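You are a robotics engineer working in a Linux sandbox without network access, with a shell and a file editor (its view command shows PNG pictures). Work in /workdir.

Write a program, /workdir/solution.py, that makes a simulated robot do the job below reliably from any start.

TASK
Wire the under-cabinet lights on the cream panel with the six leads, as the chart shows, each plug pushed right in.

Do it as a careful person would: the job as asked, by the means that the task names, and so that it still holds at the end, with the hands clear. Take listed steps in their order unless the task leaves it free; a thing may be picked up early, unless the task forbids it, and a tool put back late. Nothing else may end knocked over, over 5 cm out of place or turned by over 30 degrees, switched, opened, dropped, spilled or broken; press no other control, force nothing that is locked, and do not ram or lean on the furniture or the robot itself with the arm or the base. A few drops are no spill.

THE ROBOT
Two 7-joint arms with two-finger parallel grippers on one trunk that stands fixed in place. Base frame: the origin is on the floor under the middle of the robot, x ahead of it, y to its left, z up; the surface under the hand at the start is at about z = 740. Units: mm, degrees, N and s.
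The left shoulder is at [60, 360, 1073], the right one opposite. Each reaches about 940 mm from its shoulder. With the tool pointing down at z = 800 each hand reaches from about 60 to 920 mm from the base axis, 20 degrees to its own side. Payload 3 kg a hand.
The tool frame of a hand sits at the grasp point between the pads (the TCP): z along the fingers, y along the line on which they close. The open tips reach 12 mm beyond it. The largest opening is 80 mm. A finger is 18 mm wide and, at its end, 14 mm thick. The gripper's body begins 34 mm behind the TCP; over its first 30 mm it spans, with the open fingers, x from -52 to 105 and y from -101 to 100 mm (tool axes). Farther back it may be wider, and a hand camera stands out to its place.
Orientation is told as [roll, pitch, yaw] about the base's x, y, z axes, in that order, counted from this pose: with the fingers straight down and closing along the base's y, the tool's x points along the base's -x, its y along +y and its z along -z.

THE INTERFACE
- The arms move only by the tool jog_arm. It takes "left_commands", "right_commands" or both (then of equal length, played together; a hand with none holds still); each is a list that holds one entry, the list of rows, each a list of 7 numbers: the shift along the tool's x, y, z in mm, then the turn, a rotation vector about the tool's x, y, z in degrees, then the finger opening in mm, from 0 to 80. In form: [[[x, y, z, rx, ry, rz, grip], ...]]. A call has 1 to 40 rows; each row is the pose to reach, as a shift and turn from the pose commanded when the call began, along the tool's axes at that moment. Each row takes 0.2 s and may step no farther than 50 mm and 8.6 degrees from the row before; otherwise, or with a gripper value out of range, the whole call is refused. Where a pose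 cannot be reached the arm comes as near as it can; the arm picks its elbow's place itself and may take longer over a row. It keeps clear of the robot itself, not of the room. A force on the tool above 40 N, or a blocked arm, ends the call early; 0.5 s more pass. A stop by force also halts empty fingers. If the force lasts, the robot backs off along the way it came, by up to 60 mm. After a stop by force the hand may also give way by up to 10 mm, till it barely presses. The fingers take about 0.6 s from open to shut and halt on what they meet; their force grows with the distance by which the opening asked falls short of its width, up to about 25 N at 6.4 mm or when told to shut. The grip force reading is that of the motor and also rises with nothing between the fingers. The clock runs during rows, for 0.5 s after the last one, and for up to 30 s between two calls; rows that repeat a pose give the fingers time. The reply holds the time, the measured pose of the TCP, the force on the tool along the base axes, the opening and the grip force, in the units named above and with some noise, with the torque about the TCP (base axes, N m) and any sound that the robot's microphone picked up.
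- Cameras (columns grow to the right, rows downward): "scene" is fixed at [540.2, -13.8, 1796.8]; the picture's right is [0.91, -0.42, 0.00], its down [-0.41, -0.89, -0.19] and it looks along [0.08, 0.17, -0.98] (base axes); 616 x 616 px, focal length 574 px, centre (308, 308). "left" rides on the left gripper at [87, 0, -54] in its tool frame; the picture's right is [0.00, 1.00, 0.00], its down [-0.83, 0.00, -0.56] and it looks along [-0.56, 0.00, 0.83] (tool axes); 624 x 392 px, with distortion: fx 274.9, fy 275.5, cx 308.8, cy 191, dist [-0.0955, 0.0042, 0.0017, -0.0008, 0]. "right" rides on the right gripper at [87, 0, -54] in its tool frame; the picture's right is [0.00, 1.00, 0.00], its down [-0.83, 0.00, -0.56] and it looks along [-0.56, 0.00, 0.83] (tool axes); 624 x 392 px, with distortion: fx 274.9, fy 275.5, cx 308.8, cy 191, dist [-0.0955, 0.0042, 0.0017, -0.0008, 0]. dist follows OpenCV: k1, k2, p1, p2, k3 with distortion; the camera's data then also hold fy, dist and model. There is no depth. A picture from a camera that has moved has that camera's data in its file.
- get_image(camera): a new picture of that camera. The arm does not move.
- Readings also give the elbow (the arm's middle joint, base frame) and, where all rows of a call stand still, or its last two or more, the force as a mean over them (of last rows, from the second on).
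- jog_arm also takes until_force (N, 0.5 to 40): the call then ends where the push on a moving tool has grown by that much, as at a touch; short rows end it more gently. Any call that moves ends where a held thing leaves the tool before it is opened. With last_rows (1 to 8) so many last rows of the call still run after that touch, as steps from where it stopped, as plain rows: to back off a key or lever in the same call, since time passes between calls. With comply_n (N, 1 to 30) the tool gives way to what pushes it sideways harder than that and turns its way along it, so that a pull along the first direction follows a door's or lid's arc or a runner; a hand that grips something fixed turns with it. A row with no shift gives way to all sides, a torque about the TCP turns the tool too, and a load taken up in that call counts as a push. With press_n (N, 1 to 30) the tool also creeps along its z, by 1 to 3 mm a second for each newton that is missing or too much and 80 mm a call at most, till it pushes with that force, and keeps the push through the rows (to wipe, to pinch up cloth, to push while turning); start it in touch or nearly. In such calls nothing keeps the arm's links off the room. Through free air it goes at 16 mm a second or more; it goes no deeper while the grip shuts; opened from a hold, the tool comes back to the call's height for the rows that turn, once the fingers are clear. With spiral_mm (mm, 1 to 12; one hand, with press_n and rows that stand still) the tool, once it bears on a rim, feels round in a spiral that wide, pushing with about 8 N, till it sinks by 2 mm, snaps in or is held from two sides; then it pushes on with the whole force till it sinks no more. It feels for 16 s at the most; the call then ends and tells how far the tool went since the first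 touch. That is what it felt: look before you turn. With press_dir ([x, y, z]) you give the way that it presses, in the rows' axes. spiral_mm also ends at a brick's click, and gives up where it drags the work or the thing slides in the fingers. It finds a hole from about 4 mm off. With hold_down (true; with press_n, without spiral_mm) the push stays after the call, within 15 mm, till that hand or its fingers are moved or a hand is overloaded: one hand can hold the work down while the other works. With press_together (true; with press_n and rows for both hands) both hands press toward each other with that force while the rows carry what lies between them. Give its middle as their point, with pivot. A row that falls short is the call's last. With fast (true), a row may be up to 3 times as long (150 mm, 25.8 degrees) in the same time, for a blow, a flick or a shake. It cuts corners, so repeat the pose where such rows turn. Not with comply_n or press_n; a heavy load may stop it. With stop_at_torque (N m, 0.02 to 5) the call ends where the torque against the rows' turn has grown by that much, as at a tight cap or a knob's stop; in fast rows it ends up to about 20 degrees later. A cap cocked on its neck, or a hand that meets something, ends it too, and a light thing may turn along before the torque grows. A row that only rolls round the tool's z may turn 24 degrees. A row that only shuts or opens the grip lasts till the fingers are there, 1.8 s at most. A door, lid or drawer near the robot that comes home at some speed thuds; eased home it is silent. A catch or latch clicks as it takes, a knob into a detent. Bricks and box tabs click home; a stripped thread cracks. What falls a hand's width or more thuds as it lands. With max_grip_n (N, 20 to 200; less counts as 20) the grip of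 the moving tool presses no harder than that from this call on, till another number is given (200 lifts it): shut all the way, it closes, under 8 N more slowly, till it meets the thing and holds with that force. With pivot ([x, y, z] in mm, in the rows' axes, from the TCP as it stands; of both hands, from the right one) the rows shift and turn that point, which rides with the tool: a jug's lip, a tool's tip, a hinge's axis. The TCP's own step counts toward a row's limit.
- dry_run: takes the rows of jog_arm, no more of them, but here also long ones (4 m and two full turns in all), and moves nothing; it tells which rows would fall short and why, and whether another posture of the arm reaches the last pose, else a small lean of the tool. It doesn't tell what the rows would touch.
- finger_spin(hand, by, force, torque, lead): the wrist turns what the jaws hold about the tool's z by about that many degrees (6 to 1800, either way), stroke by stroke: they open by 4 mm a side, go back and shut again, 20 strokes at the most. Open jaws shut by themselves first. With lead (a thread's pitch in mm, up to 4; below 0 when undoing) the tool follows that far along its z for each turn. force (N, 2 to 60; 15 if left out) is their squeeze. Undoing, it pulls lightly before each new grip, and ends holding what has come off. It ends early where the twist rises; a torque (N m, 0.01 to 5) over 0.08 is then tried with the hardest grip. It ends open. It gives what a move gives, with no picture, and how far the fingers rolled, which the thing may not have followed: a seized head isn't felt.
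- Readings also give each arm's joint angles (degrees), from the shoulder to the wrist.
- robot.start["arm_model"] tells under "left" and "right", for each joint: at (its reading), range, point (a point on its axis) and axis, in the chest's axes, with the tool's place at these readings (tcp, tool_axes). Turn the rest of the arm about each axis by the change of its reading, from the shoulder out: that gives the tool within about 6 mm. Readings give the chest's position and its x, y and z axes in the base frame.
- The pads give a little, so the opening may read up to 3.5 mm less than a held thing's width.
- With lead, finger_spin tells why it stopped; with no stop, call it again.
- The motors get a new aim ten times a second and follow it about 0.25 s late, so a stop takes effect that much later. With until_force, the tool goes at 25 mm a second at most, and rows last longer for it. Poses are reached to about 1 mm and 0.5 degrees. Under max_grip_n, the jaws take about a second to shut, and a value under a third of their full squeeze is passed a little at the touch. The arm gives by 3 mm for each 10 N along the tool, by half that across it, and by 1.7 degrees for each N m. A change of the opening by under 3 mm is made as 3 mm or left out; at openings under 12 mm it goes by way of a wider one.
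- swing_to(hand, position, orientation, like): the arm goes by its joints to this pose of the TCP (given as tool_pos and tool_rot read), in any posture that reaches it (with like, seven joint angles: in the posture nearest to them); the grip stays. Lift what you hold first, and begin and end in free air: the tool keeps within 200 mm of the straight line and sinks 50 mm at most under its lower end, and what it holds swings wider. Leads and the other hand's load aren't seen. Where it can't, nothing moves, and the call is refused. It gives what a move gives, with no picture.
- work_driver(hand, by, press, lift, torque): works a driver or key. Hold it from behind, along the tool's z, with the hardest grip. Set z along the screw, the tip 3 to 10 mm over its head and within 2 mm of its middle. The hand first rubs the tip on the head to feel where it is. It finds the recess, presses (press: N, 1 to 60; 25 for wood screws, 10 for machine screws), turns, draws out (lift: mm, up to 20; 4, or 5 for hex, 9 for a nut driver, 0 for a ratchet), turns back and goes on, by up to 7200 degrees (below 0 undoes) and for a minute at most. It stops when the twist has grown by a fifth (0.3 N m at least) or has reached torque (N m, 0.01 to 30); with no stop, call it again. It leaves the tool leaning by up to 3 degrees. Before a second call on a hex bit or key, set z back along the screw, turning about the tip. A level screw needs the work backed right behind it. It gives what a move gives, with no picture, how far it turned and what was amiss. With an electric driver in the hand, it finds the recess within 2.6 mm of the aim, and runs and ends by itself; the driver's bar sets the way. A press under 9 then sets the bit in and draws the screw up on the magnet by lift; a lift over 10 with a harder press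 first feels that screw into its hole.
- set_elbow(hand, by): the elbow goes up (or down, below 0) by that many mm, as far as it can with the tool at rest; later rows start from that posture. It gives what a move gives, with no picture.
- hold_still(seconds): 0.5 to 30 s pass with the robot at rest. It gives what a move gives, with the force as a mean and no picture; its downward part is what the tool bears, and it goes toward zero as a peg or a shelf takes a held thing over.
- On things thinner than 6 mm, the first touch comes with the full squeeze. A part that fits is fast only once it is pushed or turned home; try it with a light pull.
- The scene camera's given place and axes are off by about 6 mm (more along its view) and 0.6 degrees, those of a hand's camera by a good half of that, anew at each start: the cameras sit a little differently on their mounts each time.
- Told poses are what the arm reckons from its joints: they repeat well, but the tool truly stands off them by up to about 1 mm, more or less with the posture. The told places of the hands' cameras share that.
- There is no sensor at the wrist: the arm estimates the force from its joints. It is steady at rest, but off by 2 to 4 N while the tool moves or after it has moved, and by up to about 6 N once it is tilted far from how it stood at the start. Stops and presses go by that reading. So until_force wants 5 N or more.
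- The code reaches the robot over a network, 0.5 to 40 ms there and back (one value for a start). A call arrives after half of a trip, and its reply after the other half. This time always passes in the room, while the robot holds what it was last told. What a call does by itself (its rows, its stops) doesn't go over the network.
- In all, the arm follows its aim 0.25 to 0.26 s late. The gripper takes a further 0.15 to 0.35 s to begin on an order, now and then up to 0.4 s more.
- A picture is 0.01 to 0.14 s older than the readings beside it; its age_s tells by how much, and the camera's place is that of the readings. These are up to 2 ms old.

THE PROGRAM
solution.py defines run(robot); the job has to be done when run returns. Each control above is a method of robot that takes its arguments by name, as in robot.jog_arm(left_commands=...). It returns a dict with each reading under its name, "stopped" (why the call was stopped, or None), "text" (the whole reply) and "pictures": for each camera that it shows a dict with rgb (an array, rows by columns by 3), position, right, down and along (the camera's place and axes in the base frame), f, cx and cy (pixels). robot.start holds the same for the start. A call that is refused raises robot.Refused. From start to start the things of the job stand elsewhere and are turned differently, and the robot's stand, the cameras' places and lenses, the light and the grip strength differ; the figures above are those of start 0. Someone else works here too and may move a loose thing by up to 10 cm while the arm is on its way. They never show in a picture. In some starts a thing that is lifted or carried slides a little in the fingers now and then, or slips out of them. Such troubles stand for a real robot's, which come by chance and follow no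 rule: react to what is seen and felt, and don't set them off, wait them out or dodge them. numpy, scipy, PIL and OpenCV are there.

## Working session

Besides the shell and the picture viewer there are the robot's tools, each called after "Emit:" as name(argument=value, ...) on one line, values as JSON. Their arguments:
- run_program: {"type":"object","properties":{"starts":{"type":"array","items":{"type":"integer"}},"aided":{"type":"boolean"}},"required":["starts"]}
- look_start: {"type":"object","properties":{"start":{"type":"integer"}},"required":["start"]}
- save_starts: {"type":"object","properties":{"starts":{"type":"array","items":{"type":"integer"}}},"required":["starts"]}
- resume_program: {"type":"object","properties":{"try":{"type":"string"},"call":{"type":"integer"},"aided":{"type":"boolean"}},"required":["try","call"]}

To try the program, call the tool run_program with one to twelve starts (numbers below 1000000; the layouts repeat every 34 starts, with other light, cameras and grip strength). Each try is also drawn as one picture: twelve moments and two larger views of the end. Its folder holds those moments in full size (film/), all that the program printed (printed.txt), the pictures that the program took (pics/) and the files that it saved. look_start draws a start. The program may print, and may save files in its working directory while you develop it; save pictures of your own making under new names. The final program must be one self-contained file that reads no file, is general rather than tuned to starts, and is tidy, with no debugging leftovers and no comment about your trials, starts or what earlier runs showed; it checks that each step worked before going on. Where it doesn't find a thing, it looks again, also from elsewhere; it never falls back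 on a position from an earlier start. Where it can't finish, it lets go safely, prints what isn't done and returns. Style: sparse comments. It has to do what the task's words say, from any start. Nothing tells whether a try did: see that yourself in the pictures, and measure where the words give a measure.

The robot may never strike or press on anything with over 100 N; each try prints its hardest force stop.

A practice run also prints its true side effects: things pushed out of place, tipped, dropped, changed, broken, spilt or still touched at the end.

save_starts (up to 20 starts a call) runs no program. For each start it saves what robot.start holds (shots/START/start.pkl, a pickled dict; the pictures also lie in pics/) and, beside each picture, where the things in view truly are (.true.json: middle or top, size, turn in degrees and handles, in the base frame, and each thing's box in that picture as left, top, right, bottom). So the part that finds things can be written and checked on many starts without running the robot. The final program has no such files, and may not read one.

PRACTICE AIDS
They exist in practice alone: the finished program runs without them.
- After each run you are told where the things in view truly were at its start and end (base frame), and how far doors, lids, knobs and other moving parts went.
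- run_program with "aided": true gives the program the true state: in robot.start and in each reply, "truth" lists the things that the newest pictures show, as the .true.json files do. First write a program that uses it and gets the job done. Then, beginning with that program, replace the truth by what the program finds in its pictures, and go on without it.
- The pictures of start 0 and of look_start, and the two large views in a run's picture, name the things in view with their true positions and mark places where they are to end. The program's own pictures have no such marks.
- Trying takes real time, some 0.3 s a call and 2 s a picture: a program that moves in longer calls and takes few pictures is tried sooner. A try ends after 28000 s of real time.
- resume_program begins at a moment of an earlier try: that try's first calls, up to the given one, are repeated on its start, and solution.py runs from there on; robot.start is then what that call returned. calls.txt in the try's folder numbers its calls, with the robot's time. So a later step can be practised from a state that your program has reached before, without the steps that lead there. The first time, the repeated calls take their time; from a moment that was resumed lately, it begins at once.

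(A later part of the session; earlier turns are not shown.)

Emit:
run_program(starts=[0,1,4,5], aided=true)

```text
start 0: the program ran to its end; ended at 14 s after 13 calls; force stops 0; side effects: none; picture: runs/010_start0/film.png
truly, at the start (base frame, mm): red supply lead middle [570.0, 345.0, 749.0]; red supply plug middle [570.0, 511.0, 754.0], turned -75.0 degrees; red supply plug middle [570.0, 179.0, 754.0], turned -52.0 degrees; red supply lead middle [622.0, 345.0, 749.0]; red supply plug middle [622.0, 511.0, 754.0], turned -75.0 degrees; red supply plug middle [622.0, 179.0, 754.0], turned -53.0 degrees; grey sensor lead middle [674.0, 345.0, 749.0]; grey sensor plug middle [674.0, 513.0, 754.0], turned -79.0 degrees; grey sensor plug middle [674.0, 177.0, 754.0], turned -57.0 degrees; white lamp lead middle [570.0, -85.0, 749.0]; white lamp plug middle [570.0, 80.0, 754.0], turned -71.0 degrees; white lamp plug middle [570.0, -250.0, 754.0], turned -59.0 degrees; white lamp lead middle [622.0, -85.0, 749.0]; white lamp plug middle [622.0, 80.0, 754.0], turned -71.0 degrees; white lamp plug middle [622.0, -250.0, 754.0], turned -59.0 degrees; white lamp lead middle [674.0, -85.0, 749.0]
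truly, at the end (base frame, mm): red supply lead middle [570.0, 345.0, 749.0]; red supply plug middle [570.0, 179.0, 754.0], turned -52.0 degrees; red supply lead middle [622.0, 345.0, 749.0]; red supply plug middle [622.0, 511.0, 754.0], turned -75.0 degrees; red supply plug middle [622.0, 179.0, 754.0], turned -53.0 degrees; grey sensor lead middle [674.0, 345.0, 749.0]; grey sensor plug middle [674.0, 513.0, 754.0], turned -79.0 degrees; grey sensor plug middle [674.0, 177.0, 754.0], turned -57.0 degrees; white lamp lead middle [570.0, -85.0, 749.0]; white lamp plug middle [570.0, 80.0, 754.0], turned -71.0 degrees; white lamp plug middle [570.0, -250.0, 754.0], turned -59.0 degrees; white lamp lead middle [622.0, -85.0, 749.0]; white lamp plug middle [622.0, 80.0, 754.0], turned -71.0 degrees; white lamp plug middle [622.0, -250.0, 754.0], turned -59.0 degrees; white lamp lead middle [674.0, -85.0, 749.0]; white lamp plug middle [674.0, 80.0, 754.0], turned -71.0 degrees
))
    ~~~~^^^^^^^^^^^^^^^
  File "solution.py", line 771, in run
    Job(robot).work()
    ~~~~~~~~~~~~~~~^^
  File "solution.py", line 753, in work
    self.calibrate(left, [(-50, 95, 115, 0, 0), (-25, 245, 80, 35, 90), (-40, 130, 110, -30, 0), (-25, -25, 80, 22, -90), (-10, -30, 110, -38, -90)])
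    ~~~~~~~~~~~~~~^^^^^^^^^^^^^^^^^^^^^^^^^^^^^^^^^^^^^^^^^^^^^^^^^^^^^^^^^^^^^^^^^^^^^^^^^^^^^^^^^^^^^^^^^^^^^^^^^^^^^^^^^^^^^^^^^^^^^^^^^^^^^^^^^^^
  File "solution.py", line 544, in calibrate
    raise Trouble("the sockets were not recognised")
<run_path>.Trouble: the sockets were not recognised

start 1: the program ran to its end; ended at 441 s after 337 calls; force stops 0; side effects: none; picture: runs/010_start1/film.png
truly, at the start (base frame, mm): red supply lead middle [570.0, 345.0, 749.0]; red supply plug middle [570.0, 511.0, 754.0], turned -75.0 degrees; red supply plug middle [570.0, 179.0, 754.0], turned -52.0 degrees; red supply lead middle [622.0, 345.0, 749.0]; red supply plug middle [622.0, 511.0, 754.0], turned -75.0 degrees; red supply plug middle [622.0, 179.0, 754.0], turned -53.0 degrees; grey sensor lead middle [674.0, 345.0, 749.0]; grey sensor plug middle [674.0, 513.0, 754.0], turned -79.0 degrees; grey sensor plug middle [674.0, 177.0, 754.0], turned -57.0 degrees; white lamp lead middle [570.0, -85.0, 749.0]; white lamp plug middle [570.0, 80.0, 754.0], turned -71.0 degrees; white lamp plug middle [570.0, -250.0, 754.0], turned -59.0 degrees; white lamp lead middle [622.0, -85.0, 749.0]; white lamp plug middle [622.0, 80.0, 754.0], turned -71.0 degrees; white lamp plug middle [622.0, -250.0, 754.0], turned -59.0 degrees; white lamp lead middle [674.0, -85.0, 749.0]
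truly, at the end (base frame, mm): red supply lead middle [824.0, 341.0, 880.0]; red supply plug middle [817.0, 399.0, 790.0], turned -60.0 degrees; red supply plug middle [815.0, 306.0, 794.0], turned -164.0 degrees; red supply lead middle [759.0, 92.0, 794.0]; red supply plug middle [819.0, 133.0, 795.0], turned -30.0 degrees; red supply plug middle [626.0, 129.0, 754.0], turned 56.0 degrees; grey sensor lead middle [791.0, 333.0, 874.0]; grey sensor plug middle [747.0, 399.0, 788.0], turned -58.0 degrees; grey sensor plug middle [817.0, 264.0, 788.0], turned -165.0 degrees; white lamp lead middle [752.0, 3.0, 797.0]; white lamp plug middle [817.0, 93.0, 791.0], turned -90.0 degrees; white lamp plug middle [638.0, -95.0, 754.0], turned 152.0 degrees; white lamp lead middle [726.0, -19.0, 788.0]; white lamp plug middle [629.0, 87.0, 754.0], turned -124.0 degrees; white lamp plug middle [759.0, -130.0, 791.0], turned -90.0 degrees; white lamp lead middle [788.0, 36.0, 803.0]
BRASS PUCK ok [ 0. -4.  1.] snap 90s real 95
BLACK PUCK ok [ 0.2 -1.   1. ] snap 122s real 141
SPLITTER C: no room to take the plug
SPLITTER C: no room to take the plug
SPLITTER C: no room to take the plug
SPLITTER B: no room to take the plug
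SPLITTER B: no room to take the plug
SPLITTER B: no room to take the plug
SPLITTER A ok [0.3 0.5 0.2] snap 202s real 254
BAR: the plug is out of reach
BAR: no room to take the plug
BAR: no room to take the plug
SPLITTER IN ok [1.9 0.3 4.7]  263s real 342
DIMMER OUT: no room to take the plug
DIMMER OUT: the fingers met something on the way down
DIMMER OUT: no room to take the plug
DRIVER OUT ok [-0.2  0.   0.6] snap 320s real 422
DIMMER IN ok [-1.6 -0.7  3. ]  366s real 505
SENSOR ok [-0.6  0.7  0.7] snap 401s real 565
DIMMER SENSE ok [ 0.6  1.  -0.8] snap 437s real 632

start 4: the program ran to its end; ended at 506 s after 374 calls; force stops 0; side effects: none; picture: runs/010_start4/film.png
truly, at the start (base frame, mm): red supply lead middle [570.0, 395.0, 749.0]; red supply plug middle [570.0, 561.0, 754.0], turned -75.0 degrees; red supply plug middle [570.0, 229.0, 754.0], turned -53.0 degrees; red supply lead middle [622.0, 395.0, 749.0]; red supply plug middle [622.0, 561.0, 754.0], turned -75.0 degrees; red supply plug middle [622.0, 229.0, 754.0], turned -53.0 degrees; grey sensor lead middle [674.0, 395.0, 749.0]; grey sensor plug middle [674.0, 563.0, 754.0], turned -79.0 degrees; grey sensor plug middle [674.0, 227.0, 754.0], turned -57.0 degrees; white lamp lead middle [570.0, -35.0, 749.0]; white lamp plug middle [570.0, 130.0, 754.0], turned -71.0 degrees; white lamp plug middle [570.0, -201.0, 754.0], turned -59.0 degrees; white lamp lead middle [622.0, -35.0, 749.0]; white lamp plug middle [622.0, 130.0, 754.0], turned -71.0 degrees; white lamp plug middle [622.0, -201.0, 754.0], turned -59.0 degrees; white lamp lead middle [674.0, -35.0, 749.0]
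truly, at the end (base frame, mm): red supply lead middle [826.0, 390.0, 878.0]; red supply plug middle [816.0, 449.0, 791.0], turned -60.0 degrees; red supply plug middle [815.0, 356.0, 791.0], turned -166.0 degrees; red supply lead middle [740.0, 143.0, 813.0]; red supply plug middle [815.0, 183.0, 791.0], turned -90.0 degrees; red supply plug middle [616.0, 167.0, 754.0], turned 105.0 degrees; grey sensor lead middle [791.0, 383.0, 874.0]; grey sensor plug middle [746.0, 449.0, 788.0], turned -59.0 degrees; grey sensor plug middle [816.0, 314.0, 788.0], turned -166.0 degrees; white lamp lead middle [767.0, 171.0, 845.0]; white lamp plug middle [815.0, 144.0, 791.0], turned -92.0 degrees; white lamp plug middle [745.0, 162.0, 791.0], turned -91.0 degrees; white lamp lead middle [722.0, 30.0, 786.0]; white lamp plug middle [625.0, 140.0, 754.0], turned 138.0 degrees; white lamp plug middle [757.0, -81.0, 791.0], turned -90.0 degrees; white lamp lead middle [781.0, 78.0, 805.0]
BRASS PUCK ok [ -1.7 -11.3   1.6]  107s real 130
BLACK PUCK ok [ 0.5 -2.9 -0.3] snap 144s real 189
SPLITTER C: no room to take the plug
SPLITTER C: no room to take the plug
SPLITTER C: no room to take the plug
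SPLITTER B: no room to take the plug
SPLITTER B: no room to take the plug
SPLITTER B: no room to take the plug
SPLITTER A ok [-0.5  0.9  0.5] snap 219s real 291
BAR ok [-0.8  2.  -1.3] snap 260s real 386
SPLITTER IN ok [1.7 0.5 2.6] snap 307s real 470
DIMMER OUT: no room to take the plug
DIMMER OUT: no room to take the plug
DIMMER OUT: no room to take the plug
DRIVER OUT ok [-0.3  0.4  0.8] snap 365s real 559
DIMMER IN ok [-3.3 -1.5 -0.3] snap 410s real 651
SENSOR ok [ 0.6 -0.6  0.8] snap 456s real 721
DIMMER SENSE: no room to take the plug
DIMMER SENSE ok [-0.5  0.4 -0.1] snap 502s real 816

start 5: the program ran to its end; ended at 459 s after 341 calls; force stops 0; side effects: none; picture: runs/010_start5/film.png
truly, at the start (base frame, mm): red supply lead middle [570.0, 345.0, 749.0]; red supply plug middle [570.0, 511.0, 754.0], turned -75.0 degrees; red supply plug middle [570.0, 179.0, 754.0], turned -53.0 degrees; red supply lead middle [622.0, 345.0, 749.0]; red supply plug middle [622.0, 511.0, 754.0], turned -75.0 degrees; red supply plug middle [622.0, 179.0, 754.0], turned -53.0 degrees; grey sensor lead middle [674.0, 345.0, 749.0]; grey sensor plug middle [674.0, 513.0, 754.0], turned -79.0 degrees; grey sensor plug middle [674.0, 177.0, 754.0], turned -57.0 degrees; white lamp lead middle [570.0, -85.0, 749.0]; white lamp plug middle [570.0, 80.0, 754.0], turned -71.0 degrees; white lamp plug middle [570.0, -251.0, 754.0], turned -59.0 degrees; white lamp lead middle [622.0, -85.0, 749.0]; white lamp plug middle [622.0, 80.0, 754.0], turned -71.0 degrees; white lamp plug middle [622.0, -251.0, 754.0], turned -59.0 degrees; white lamp lead middle [674.0, -85.0, 749.0]
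truly, at the end (base frame, mm): red supply lead middle [832.0, 342.0, 877.0]; red supply plug middle [816.0, 400.0, 790.0], turned -60.0 degrees; red supply plug middle [816.0, 308.0, 791.0], turned -180.0 degrees; red supply lead middle [808.0, 137.0, 827.0]; red supply plug middle [815.0, 134.0, 791.0], turned -32.0 degrees; red supply plug middle [815.0, 222.0, 791.0], turned 165.0 degrees; grey sensor lead middle [747.0, 303.0, 803.0]; grey sensor plug middle [746.0, 399.0, 789.0], turned -59.0 degrees; grey sensor plug middle [678.0, 179.0, 754.0], turned -98.0 degrees; white lamp lead middle [757.0, 3.0, 800.0]; white lamp plug middle [815.0, 95.0, 791.0], turned -90.0 degrees; white lamp plug middle [641.0, -90.0, 754.0], turned -148.0 degrees; white lamp lead middle [724.0, -28.0, 789.0]; white lamp plug middle [631.0, 84.0, 754.0], turned -140.0 degrees; white lamp plug middle [757.0, -132.0, 794.0], turned -91.0 degrees; white lamp lead middle [787.0, 39.0, 802.0]
BRASS PUCK ok [-0.3  0.2 -1.3] snap 92s real 93
BLACK PUCK ok [-3.7 -4.2  0.7]  144s real 181
SPLITTER C: no room to take the plug
SPLITTER C: no room to take the plug
SPLITTER C: no room to take the plug
SPLITTER B: no room to take the plug
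SPLITTER B: no room to take the plug
SPLITTER B: no room to take the plug
SPLITTER A ok [2.4 0.9 0.6] snap 219s real 280
BAR: no room to take the plug
BAR: no room to take the plug
BAR: no room to take the plug
SPLITTER IN ok [0.5 0.1 0.7] snap 279s real 364
DIMMER OUT: no room to take the plug
DIMMER OUT ok [4.1 0.5 0.1] snap 329s real 447
DRIVER OUT ok [ 1.3 -0.2  0.2] snap 364s real 501
DIMMER IN ok [ 1.7  0.4 -0.7] snap 400s real 559
SENSOR ok [ 1.7 -1.4  1.4] snap 439s real 625
DIMMER SENSE: no room to take the plug
DIMMER SENSE: no room to take the plug
DIMMER SENSE: no room to take the plug
```

View /workdir/runs/010_start4/film.png

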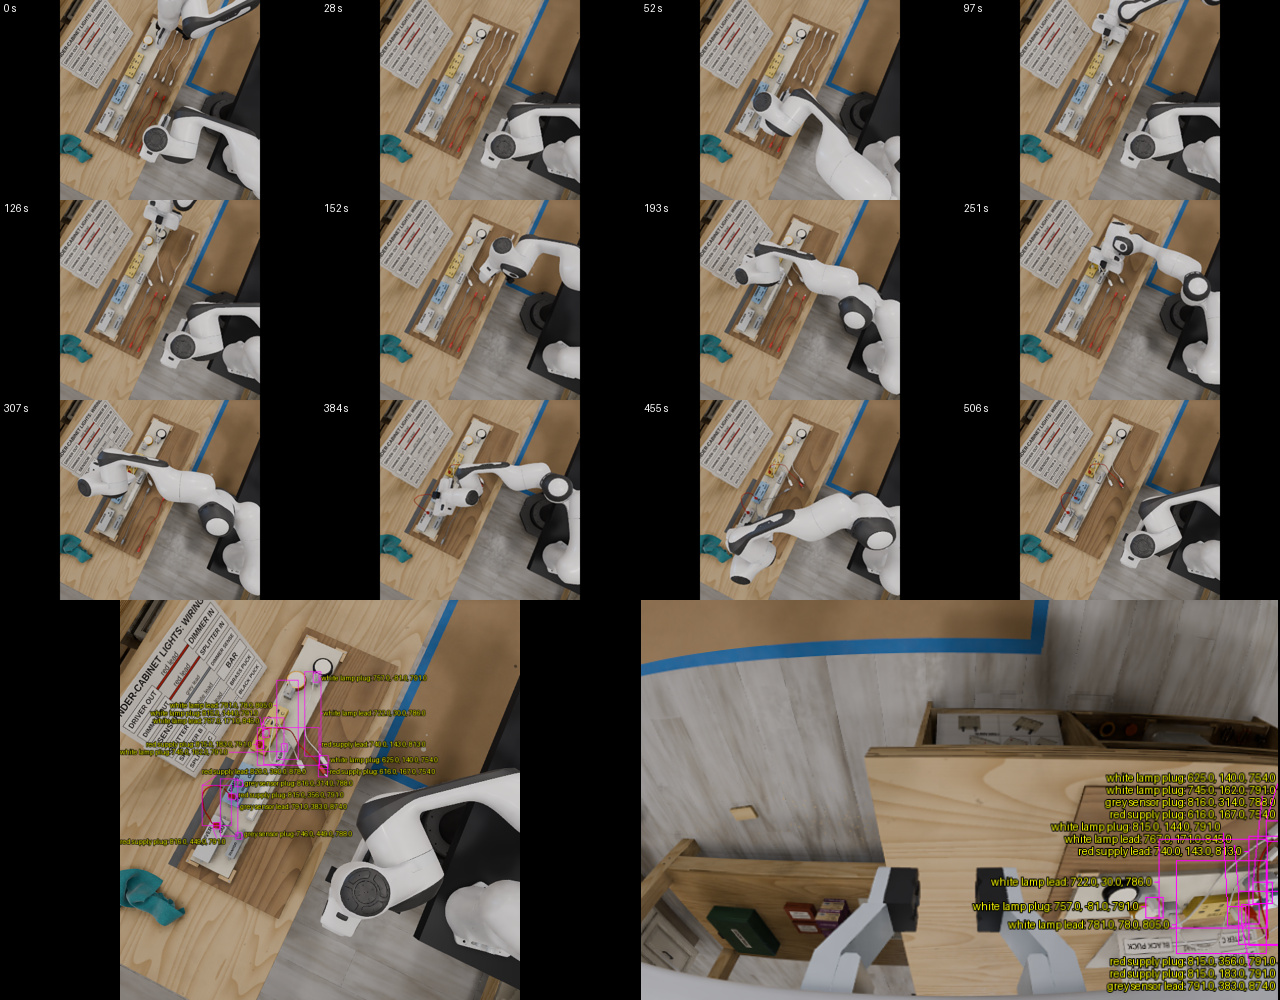

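```bash
cd /workdir; cat runs/010_start0/log.txt | cut -c1-200 | head -20; sed -n 1,125p runs/010_start4/log.txt | grep -v PIC | cut -c1-230
```

```text
[1 3s]    jog r 11  [429.6, -430.8, 1000.1] [0.2, -0.1, 0.1] F [0.3, 0.4, 1.1] o 80.0 q [8, -26, -20, 155, -11, 50, -2]   
[2 6s]    jog l 11  [754.3, 227.1, 894.1] [-0.1, 0.1, 1.1] F [-0.2, -0.5, 0.0] o 80.0 q [2, 40, 10, 88, -8, 53, 16]   
[3 6s] PIC left
[4 7s]    jog l 12  [822.9, 188.2, 887.1] [0.0, 6.7, -2.2] F [0.1, -0.6, 0.2] o 80.0 q [9, 71, 10, 31, -8, 85, 12]   
[5 7s] PIC left
[6 8s]    jog l 17  [826.5, 185.1, 887.3] [0.1, 5.6, -5.2] F [0.0, -0.3, 0.0] o 80.0 q [10, 74, 9, 25, -8, 86, 9]   
[7 8s] PIC left
[8 9s]    jog l 20  [825.0, 182.9, 885.3] [0.1, 5.7, -8.6] F [1.5, -1.6, -2.9] o 80.0 q [11, 76, 9, 22, -9, 88, 6]   
[9 10s]    jog l 9  [824.1, 185.7, 885.6] [0.7, 6.2, -12.0] F [0.6, -0.5, -0.5] o 80.0 q [11, 74, 9, 25, -9, 87, 2]   
[10 10s] PIC left
[11 13s]    jog l 20  [831.5, 131.1, 887.3] [0.5, -17.0, -108.3] F [0.6, -0.8, 0.7] o 80.0 q [5, 75, 27, 28, -9, 80, -94]   
[12 14s]    jog l 8  [830.9, 131.6, 887.5] [0.4, -17.0, -108.6] F [0.6, -0.7, 0.1] o 80.0 q [5, 75, 27, 28, -9, 80, -94]   
[13 14s] PIC left
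[13 14s] fit_panel [866.3  64.5 779. ] -105.71 [0.0, 0.0, 0.0, 0.0, 0.0, 0.0] 0 [] (0.3)
[13 14s] TROUBLE the sockets were not recognised
[13 14s] Traceback (most recent call last):
  File "solution.py", line 850, in run
    _run(_Proxy(robot))
    ~~~~^^^^^^^^^^^^^^^
  File "solution.py", line 771, in run
[1 4s]    jog r 13  [429.9, -429.3, 1000.4] [0.0, 0.0, -0.1] F [3.1, -0.4, 0.0] o 80.1 q [2, -25, -14, 155, -8, 50, -5]   
[2 7s]    jog l 10  [761.5, 278.3, 893.6] [0.0, 0.0, 0.0] F [-1.8, 0.9, 1.0] o 80.1 q [2, 39, 6, 88, -5, 53, 10]   
[4 12s]    jog l 15  [796.3, 435.3, 857.9] [0.0, 35.0, 88.2] F [1.3, -2.6, 2.8] o 80.1 q [-16, 57, 4, 64, 32, 72, 61]   
[6 15s]    jog l 17  [778.5, 321.0, 889.5] [-0.1, -30.1, -1.7] F [2.4, 0.1, -0.9] o 80.1 q [-1, 35, 3, 109, -12, 6, 11]   
[8 19s]    jog l 16  [787.8, 165.3, 858.8] [0.0, 22.2, -92.0] F [-1.4, 0.4, 0.4] o 80.1 q [10, 59, 17, 60, -37, 74, -58]   
[10 22s]    jog l 10  [802.8, 160.4, 888.9] [0.1, -37.8, -92.1] F [3.4, -1.7, 3.0] o 80.1 q [-23, 63, 48, 73, -5, 53, -86]   
[11 22s] fit_panel [815.9 184.2 779.1] 0.11 [-2.8, -3.39, -4.35, -0.3, -0.03, 0.06] 24  (1.9)
[12 25s]    jog l 3  [802.5, 160.3, 969.8] [0.1, -37.7, -92.1] F [1.6, -1.1, 3.2] o 80.1 q [-24, 57, 50, 72, -3, 59, -83]   
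[13 28s]    jog l 15  [429.3, 429.8, 999.1] [0.1, -0.2, 0.3] F [1.2, -0.5, 2.1] o 80.1 q [-54, -34, 44, 154, 28, 54, -32]   
[14 33s]    jog r 16  [746.3, 28.7, 884.4] [0.1, -10.1, 0.1] F [-1.6, -1.7, 0.7] o 80.1 q [29, 52, 2, 70, -8, 50, 35]   
[16 35s]    jog r 12  [765.8, 14.1, 874.4] [0.3, 5.0, -34.9] F [1.4, -0.6, -0.6] o 80.1 q [26, 78, 1, 21, 4, 84, 61]   
[18 36s]    jog r 19  [765.5, 11.7, 873.3] [0.5, 5.0, -24.6] F [-0.2, -0.9, 0.6] o 80.1 q [26, 74, 2, 27, 3, 81, 51]   
[20 41s]    jog r 19  [786.6, -46.5, 888.9] [-0.4, -37.7, 90.6] F [2.2, 0.4, -0.4] o 80.1 q [-13, 64, 47, 72, -6, 46, -77]   
[21 41s] fit_panel [815.3 186.1 780.1] -0.12 [3.7, 2.52, -5.92, -0.35, -0.04, 0.11] 22  (1.3)
[22 43s]    jog r 1  [786.3, -45.9, 899.7] [-0.4, -37.7, 90.6] F [1.1, -1.1, -0.1] o 80.1 q [-13, 63, 47, 72, -6, 47, -77]   
[23 46s]    jog r 16  [610.3, -33.4, 954.2] [-0.2, 10.0, -0.1] F [3.0, 2.3, -0.1] o 80.1 q [17, 28, 14, 96, -2, 65, 32]   
[25 47s]    jog r 1  [609.9, -33.3, 969.7] [-0.2, 10.0, 0.0] F [1.0, 0.6, -2.5] o 80.1 q [17, 27, 14, 96, -2, 67, 31]   
[26 50s]    jog r 11  [430.0, -430.4, 1000.1] [-0.1, -0.1, 0.0] F [1.3, 0.9, 0.2] o 80.1 q [-5, -25, -6, 155, -3, 49, -8]   
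[27 52s]    jog l 6  [611.1, 386.2, 953.8] [0.1, 10.0, -0.1] F [-1.9, 0.2, 0.7] o 80.1 q [-55, 24, 56, 116, -22, 63, 13]   
[28 52s] find_leads red [570.4 236.6] | red [623.4 235.5] | white [ 569.5 -199.4] | white [570.2 130.6] | white [ 622.5 -199.5] | white [623.2 131.5] | white [ 674.5 -199.6] | white [675.2 131.4] | grey [675.4 232.4] | red [571.1 
[28 52s] ==== CONNECT BRASS PUCK [ 674.5 -199.6  755.1] yaw -92.1 el 0.0 roll -0.0
[29 53s]    jog l 1  [610.6, 386.6, 970.1] [0.0, 9.9, -0.2] F [-0.9, 2.0, 1.6] o 80.1 q [-56, 22, 58, 115, -20, 64, 12]   
[30 54s]    jog l 5  [430.2, 429.6, 1000.1] [-0.1, -0.2, -0.1] F [-0.7, 0.8, 1.2] o 80.1 q [-56, -34, 46, 154, 30, 55, -34]   
[31 58s]    jog r 10  [621.8, -167.9, 921.1] [-0.4, -0.4, 14.6] F [0.7, -1.3, 0.0] o 29.7 q [11, 19, 9, 118, -5, 44, 8]   
[33 60s]    jog r 5  [722.2, -234.0, 921.8] [-0.4, -0.2, 14.7] F [1.4, 0.0, -1.0] o 29.7 q [6, 31, 6, 98, -4, 52, -1]   
[34 60s] fit_plug [32, 34] white [ 674.1 -198.8  755.5] yaw -90.0 el -1.1 roll 0.1 q 1.16 (0.0)
[34 60s] fit_plug [32, 34] white [ 675.2 -198.8  753.4] yaw -85.2 el -7.8 roll 110.2 q 0.06 (0.0)
[34 60s] plan 20.9 Grasp(angle=50, back=24, roll=0, flip=False) (0.1)
[35 64s]    jog r 16  [674.6, -188.5, 812.2] [-0.1, 39.0, 89.9] F [2.0, -1.0, 0.4] o 29.7 q [20, 46, 6, 90, -43, 70, -41]   
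[36 64s] fit_plug [32, 34, 36] white [ 673.9 -198.7  756. ] yaw -90.4 el -0.3 roll 1.2 q 1.18 (0.1)
[37 65s]    jog r 2  [674.5, -188.5, 781.6] [-0.5, 40.0, 89.6] F [2.4, -0.6, 0.3] o 29.7 q [20, 50, 5, 88, -44, 68, -39]   
[38 67s]    jog r 5 {'until_force': 10} [674.6, -188.4, 767.0] [-0.5, 40.0, 89.6] F [-0.4, -0.3, 0.7] o 29.7 q [20, 52, 5, 88, -44, 68, -38]   
[39 68s]    jog r 2  [674.6, -188.4, 767.0] [-0.5, 40.0, 89.6] F [-0.3, -0.3, 0.6] o 11.1 q [20, 52, 5, 88, -44, 68, -38]   
[39 68s] INSERT BRASS PUCK lean 270 15.5
[40 68s] fit_plug [40] white [ 674.6 -198.4  755. ] yaw -89.9 el -2.8 roll -179.6 q 0.99 (0.0)
[40 68s] check_hold [ 0.8  0.  15. ] ang 49.7 -> [-0.1  0.1 15.6] ang 47.2 q 0.99 (0.0)
[41 69s]    jog r 4  [674.4, -188.5, 806.7] [-0.5, 40.0, 89.6] F [0.9, -0.2, -1.4] o 11.1 q [20, 47, 5, 90, -43, 70, -40]   
[42 69s] fit_plug [42] white [ 674.4 -198.8  794.5] yaw -89.1 el -3.7 roll -179.6 q 1.06 (0.0)
[42 69s] check_hold [ 0.8  0.  15. ] ang 49.7 -> [ 0.   0.1 16. ] ang 46.3 q 1.06 (0.0)
[43 74s]    jog r 20  [813.2, -15.3, 878.4] [-0.4, -49.5, 90.1] F [-0.6, 0.2, -1.8] o 11.1 q [-8, 74, 50, 58, 3, 48, -86]   
[44 75s]    jog r 1  [813.0, -14.9, 878.2] [-0.4, -49.5, 90.1] F [-1.3, 0.6, -0.9] o 11.1 q [-8, 74, 50, 58, 3, 48, -86]   
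[46 76s]    jog r 4  [813.2, -15.1, 843.2] [-0.4, -49.5, 90.1] F [2.5, 2.1, 1.5] o 11.1 q [-7, 78, 49, 56, 3, 47, -87]   
[47 76s] fit_plug [47] white [813.2  -5.6 831.8] yaw 75.0 el -87.2 roll -14.8 q 0.64 (0.0)
[47 76s] check_hold [ 0.8  0.  15. ] ang 49.7 -> [ 2.5  0.1 14.6] ang 46.8 q 0.64 (0.0)
[47 76s] fit_panel [815.3 185.8 780.2] -0.09 [3.7, 2.52, -5.92, -0.35, -0.04, 0.11] 4 ['SPLITTER B', 'SPLITTER C', 'BRASS PUCK', 'BRASS PUCK'] (0.2)
[48 78s]    jog r 5  [813.1, -15.4, 816.3] [-0.4, -49.5, 90.1] F [-0.3, 1.1, 0.4] o 11.1 q [-6, 81, 48, 53, 2, 47, -89]   
[49 80s]    jog r 10 {'until_force': 7} [813.0, -15.8, 812.4] [-0.4, -49.5, 90.1] F [-1.3, -1.1, -1.7] o 11.1 q [-6, 81, 48, 52, 2, 47, -89] stopped in row 7 (right hand): the force on the tool changed by as much as was asked; the
[50 97s]    jog r 5 {'press_n': 15, 'spiral_mm': 4} [810.1, -24.7, 805.6] [-3.2, -50.1, 92.6] F [9.4, 9.0, 3.8] o 11.1 q [-8, 81, 49, 57, 3, 44, -92]   [-3.0, -8.5, -5.7]
[51 98s]    jog r 6  [810.5, -26.1, 805.2] [-3.0, -50.3, 92.5] F [2.8, 6.7, 13.4] o 11.1 q [-8, 81, 49, 56, 3, 45, -92]   
[52 100s]    jog r 4  [810.6, -26.2, 805.1] [-3.0, -50.4, 92.5] F [2.2, 7.5, 15.7] o 11.1 q [-8, 81, 49, 56, 3, 45, -92]   
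[53 101s]    jog r 4  [810.6, -26.4, 805.1] [-3.0, -50.4, 92.6] F [1.1, 6.1, 19.2] o 11.1 q [-8, 81, 49, 56, 3, 45, -92]   
[54 102s]    jog r 4  [810.8, -26.6, 805.0] [-3.0, -50.5, 92.6] F [0.0, 5.7, 22.7] o 11.1 q [-8, 81, 49, 56, 3, 45, -93]   
[56 103s]    jog r 1  [810.6, -26.6, 805.1] [-3.0, -50.0, 92.5] F [6.8, 6.1, 5.3] o 11.1 q [-8, 81, 49, 57, 3, 45, -92]   
[57 105s]    jog r 2  [810.6, -26.5, 805.1] [-3.0, -50.0, 92.4] F [0.5, 1.5, -0.5] o 21.9 q [-8, 81, 49, 57, 3, 44, -92]   
[58 106s]    jog r 4  [807.3, -61.0, 830.4] [-2.4, -49.8, 91.9] F [0.3, 0.7, -0.3] o 21.9 q [-14, 75, 49, 65, 4, 44, -92]   
[60 107s]    jog r 3  [807.2, -62.0, 950.6] [-2.2, -49.7, 91.8] F [0.4, 0.4, -0.1] o 21.9 q [-17, 64, 52, 69, 5, 49, -86]   
[60 107s] DONE BRASS PUCK front [ -1.7 -11.3   1.6] heard 
[61 107s] ==== CONNECT BLACK PUCK [ 622.5 -199.5  755.1] yaw -88.1 el 0.0 roll -0.0
[62 111s]    jog r 14  [569.7, -168.9, 922.0] [0.0, 0.3, 15.8] F [5.0, -0.6, 1.4] o 30.0 q [7, 12, 14, 128, -4, 41, 8]   
[64 112s]    jog r 5  [671.4, -234.1, 922.1] [0.0, 0.4, 16.0] F [1.9, -0.8, 0.3] o 30.0 q [2, 24, 10, 110, -5, 48, -1]   
[65 112s] fit_plug [63, 65] white [ 621.8 -198.6  755. ] yaw -90.2 el -0.8 roll -0.6 q 1.17 (0.0)
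[65 112s] fit_plug [63, 65] white [ 621.7 -198.4  756. ] yaw -89.5 el -0.5 roll 112.6 q 0.04 (0.0)
[65 112s] plan 11.2 Grasp(angle=41, back=21, roll=0, flip=False) (0.2)
[66 116s]    jog r 16  [621.8, -192.2, 811.8] [0.3, 48.3, 89.8] F [2.8, 0.5, 0.3] o 30.0 q [21, 43, 9, 98, -48, 76, -33]   
[67 116s] fit_plug [63, 65, 67] white [ 621.5 -198.6  755.6] yaw -90.3 el -0.0 roll 1.2 q 1.19 (0.1)
[68 117s]    jog r 2  [621.9, -191.3, 782.5] [0.2, 49.2, 89.9] F [1.7, 0.0, 1.2] o 30.0 q [22, 47, 8, 96, -50, 76, -31]   
[69 119s]    jog r 5 {'until_force': 10} [621.5, -191.7, 767.1] [0.2, 49.2, 90.0] F [3.7, 1.3, -0.2] o 30.0 q [22, 49, 8, 95, -50, 75, -31]   
[70 120s]    jog r 2  [621.5, -191.7, 767.1] [0.2, 49.2, 90.0] F [3.7, 1.4, -0.1] o 11.1 q [22, 49, 8, 95, -50, 75, -31]   
[70 120s] INSERT BLACK PUCK lean 270 0.3
[71 120s] fit_plug [71] white [ 621.4 -198.1  754. ] yaw -89.7 el -1.0 roll 179.9 q 1.12 (0.0)
[71 120s] check_hold [-4.2 -0.  12.7] ang 40.8 -> [-5.8  0.1 13.4] ang 39.8 q 1.12 (0.0)
[72 122s]    jog r 4  [621.2, -191.7, 807.4] [0.2, 49.2, 90.0] F [2.3, -0.3, -1.1] o 11.1 q [21, 44, 8, 97, -49, 77, -32]   
[73 122s] fit_plug [73] white [ 621.3 -198.1  793.9] yaw -89.7 el -1.4 roll 179.9 q 1.10 (0.0)
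[73 122s] check_hold [-4.2 -0.  12.7] ang 40.8 -> [-6.1 -0.1 13.6] ang 39.4 q 1.10 (0.0)
[74 126s]    jog r 19  [757.1, -91.3, 875.4] [0.2, -40.4, 89.8] F [2.0, -1.3, -0.4] o 11.1 q [-22, 59, 48, 87, 1, 40, -84]   
[76 127s]    jog r 4  [757.7, -91.2, 840.4] [0.2, -40.4, 89.8] F [1.4, -0.2, 1.3] o 11.1 q [-20, 62, 47, 85, 0, 38, -86]   
[77 127s] fit_plug [77] white [757.7 -80.4 833.1] yaw -106.0 el -88.4 roll 164.1 q 0.81 (0.1)
[77 127s] check_hold [-4.2 -0.  12.7] ang 40.8 -> [-3.5 -0.  12.5] ang 41.9 q 0.81 (0.1)
[77 127s] fit_panel [814.2 185.5 780.3] -0.12 [3.7, 2.52, -5.92, -0.35, -0.04, 0.11] 2 ['BLACK PUCK', 'BLACK PUCK'] (0.1)
[78 129s]    jog r 5  [755.4, -92.1, 813.4] [0.2, -40.4, 89.8] F [0.3, -2.1, 0.2] o 11.1 q [-20, 65, 46, 85, 0, 37, -87]   
[79 131s]    jog r 10 {'until_force': 7} [756.0, -92.5, 808.1] [0.2, -40.4, 89.8] F [0.7, 0.9, 0.5] o 11.1 q [-19, 66, 46, 84, 0, 37, -87] stopped in row 8 (right hand): the force on the tool changed by as much as was asked; the  
[80 136s]    jog r 5 {'press_n': 15, 'spiral_mm': 4} [756.4, -94.9, 799.2] [0.8, -44.2, 90.0] F [-0.4, 2.5, 0.6] o 11.1 q [-21, 69, 48, 83, 1, 38, -91] stopped in row 5 (right hand): it sank and bears again, or is held from two si
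[81 137s]    jog r 4  [756.4, -95.0, 799.2] [0.7, -44.3, 90.1] F [-1.8, 1.9, 4.5] o 11.1 q [-21, 69, 48, 83, 1, 38, -91]   
[82 138s]    jog r 4  [756.4, -95.0, 799.2] [0.7, -44.3, 90.2] F [-3.2, 1.6, 8.6] o 11.1 q [-21, 69, 48, 83, 1, 38, -91]   
[83 140s]    jog r 4  [756.5, -95.0, 799.1] [0.6, -44.4, 90.2] F [-4.6, 1.3, 12.6] o 11.1 q [-22, 69, 48, 83, 1, 38, -91]   
[85 140s]    jog r 1  [756.5, -94.9, 799.2] [0.8, -44.3, 90.1] F [-0.1, 2.7, 1.3] o 11.1 q [-21, 69, 48, 83, 1, 38, -91]   
[86 142s]    jog r 2  [756.5, -94.9, 799.1] [0.8, -44.2, 90.0] F [-0.1, 2.4, 0.1] o 21.9 q [-21, 69, 48, 83, 1, 38, -91]   
[87 143s]    jog r 3  [756.6, -125.8, 831.1] [0.8, -44.2, 90.0] F [0.9, 0.1, -1.5] o 21.9 q [-26, 65, 49, 86, 2, 40, -91]   
[89 144s]    jog r 3  [757.3, -126.5, 949.9] [0.8, -44.1, 89.9] F [-0.6, -0.5, -2.4] o 21.9 q [-30, 54, 54, 88, 4, 47, -86]   
[89 144s] DONE BLACK PUCK front [ 0.5 -2.9 -0.3] heard snap
[90 144s] ==== CONNECT SPLITTER C [623.2 131.5 755.1] yaw 87.9 el 0.0 roll -0.0
[91 145s]    jog r 1  [756.9, -126.0, 969.2] [0.8, -44.2, 90.0] F [1.2, 0.1, -1.7] o 21.9 q [-30, 52, 55, 88, 5, 48, -85]   
[92 148s]    jog r 15  [429.5, -430.1, 999.7] [-0.1, -0.3, 0.1] F [3.4, 1.8, 1.6] o 21.9 q [-61, -37, 50, 154, 34, 57, -37]   
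[93 152s]    jog l 11  [565.4, 105.7, 921.4] [-0.2, -0.2, -22.1] F [-1.6, -0.3, 3.2] o 30.3 q [-96, -27, 121, 122, 32, 48, -17]   
```

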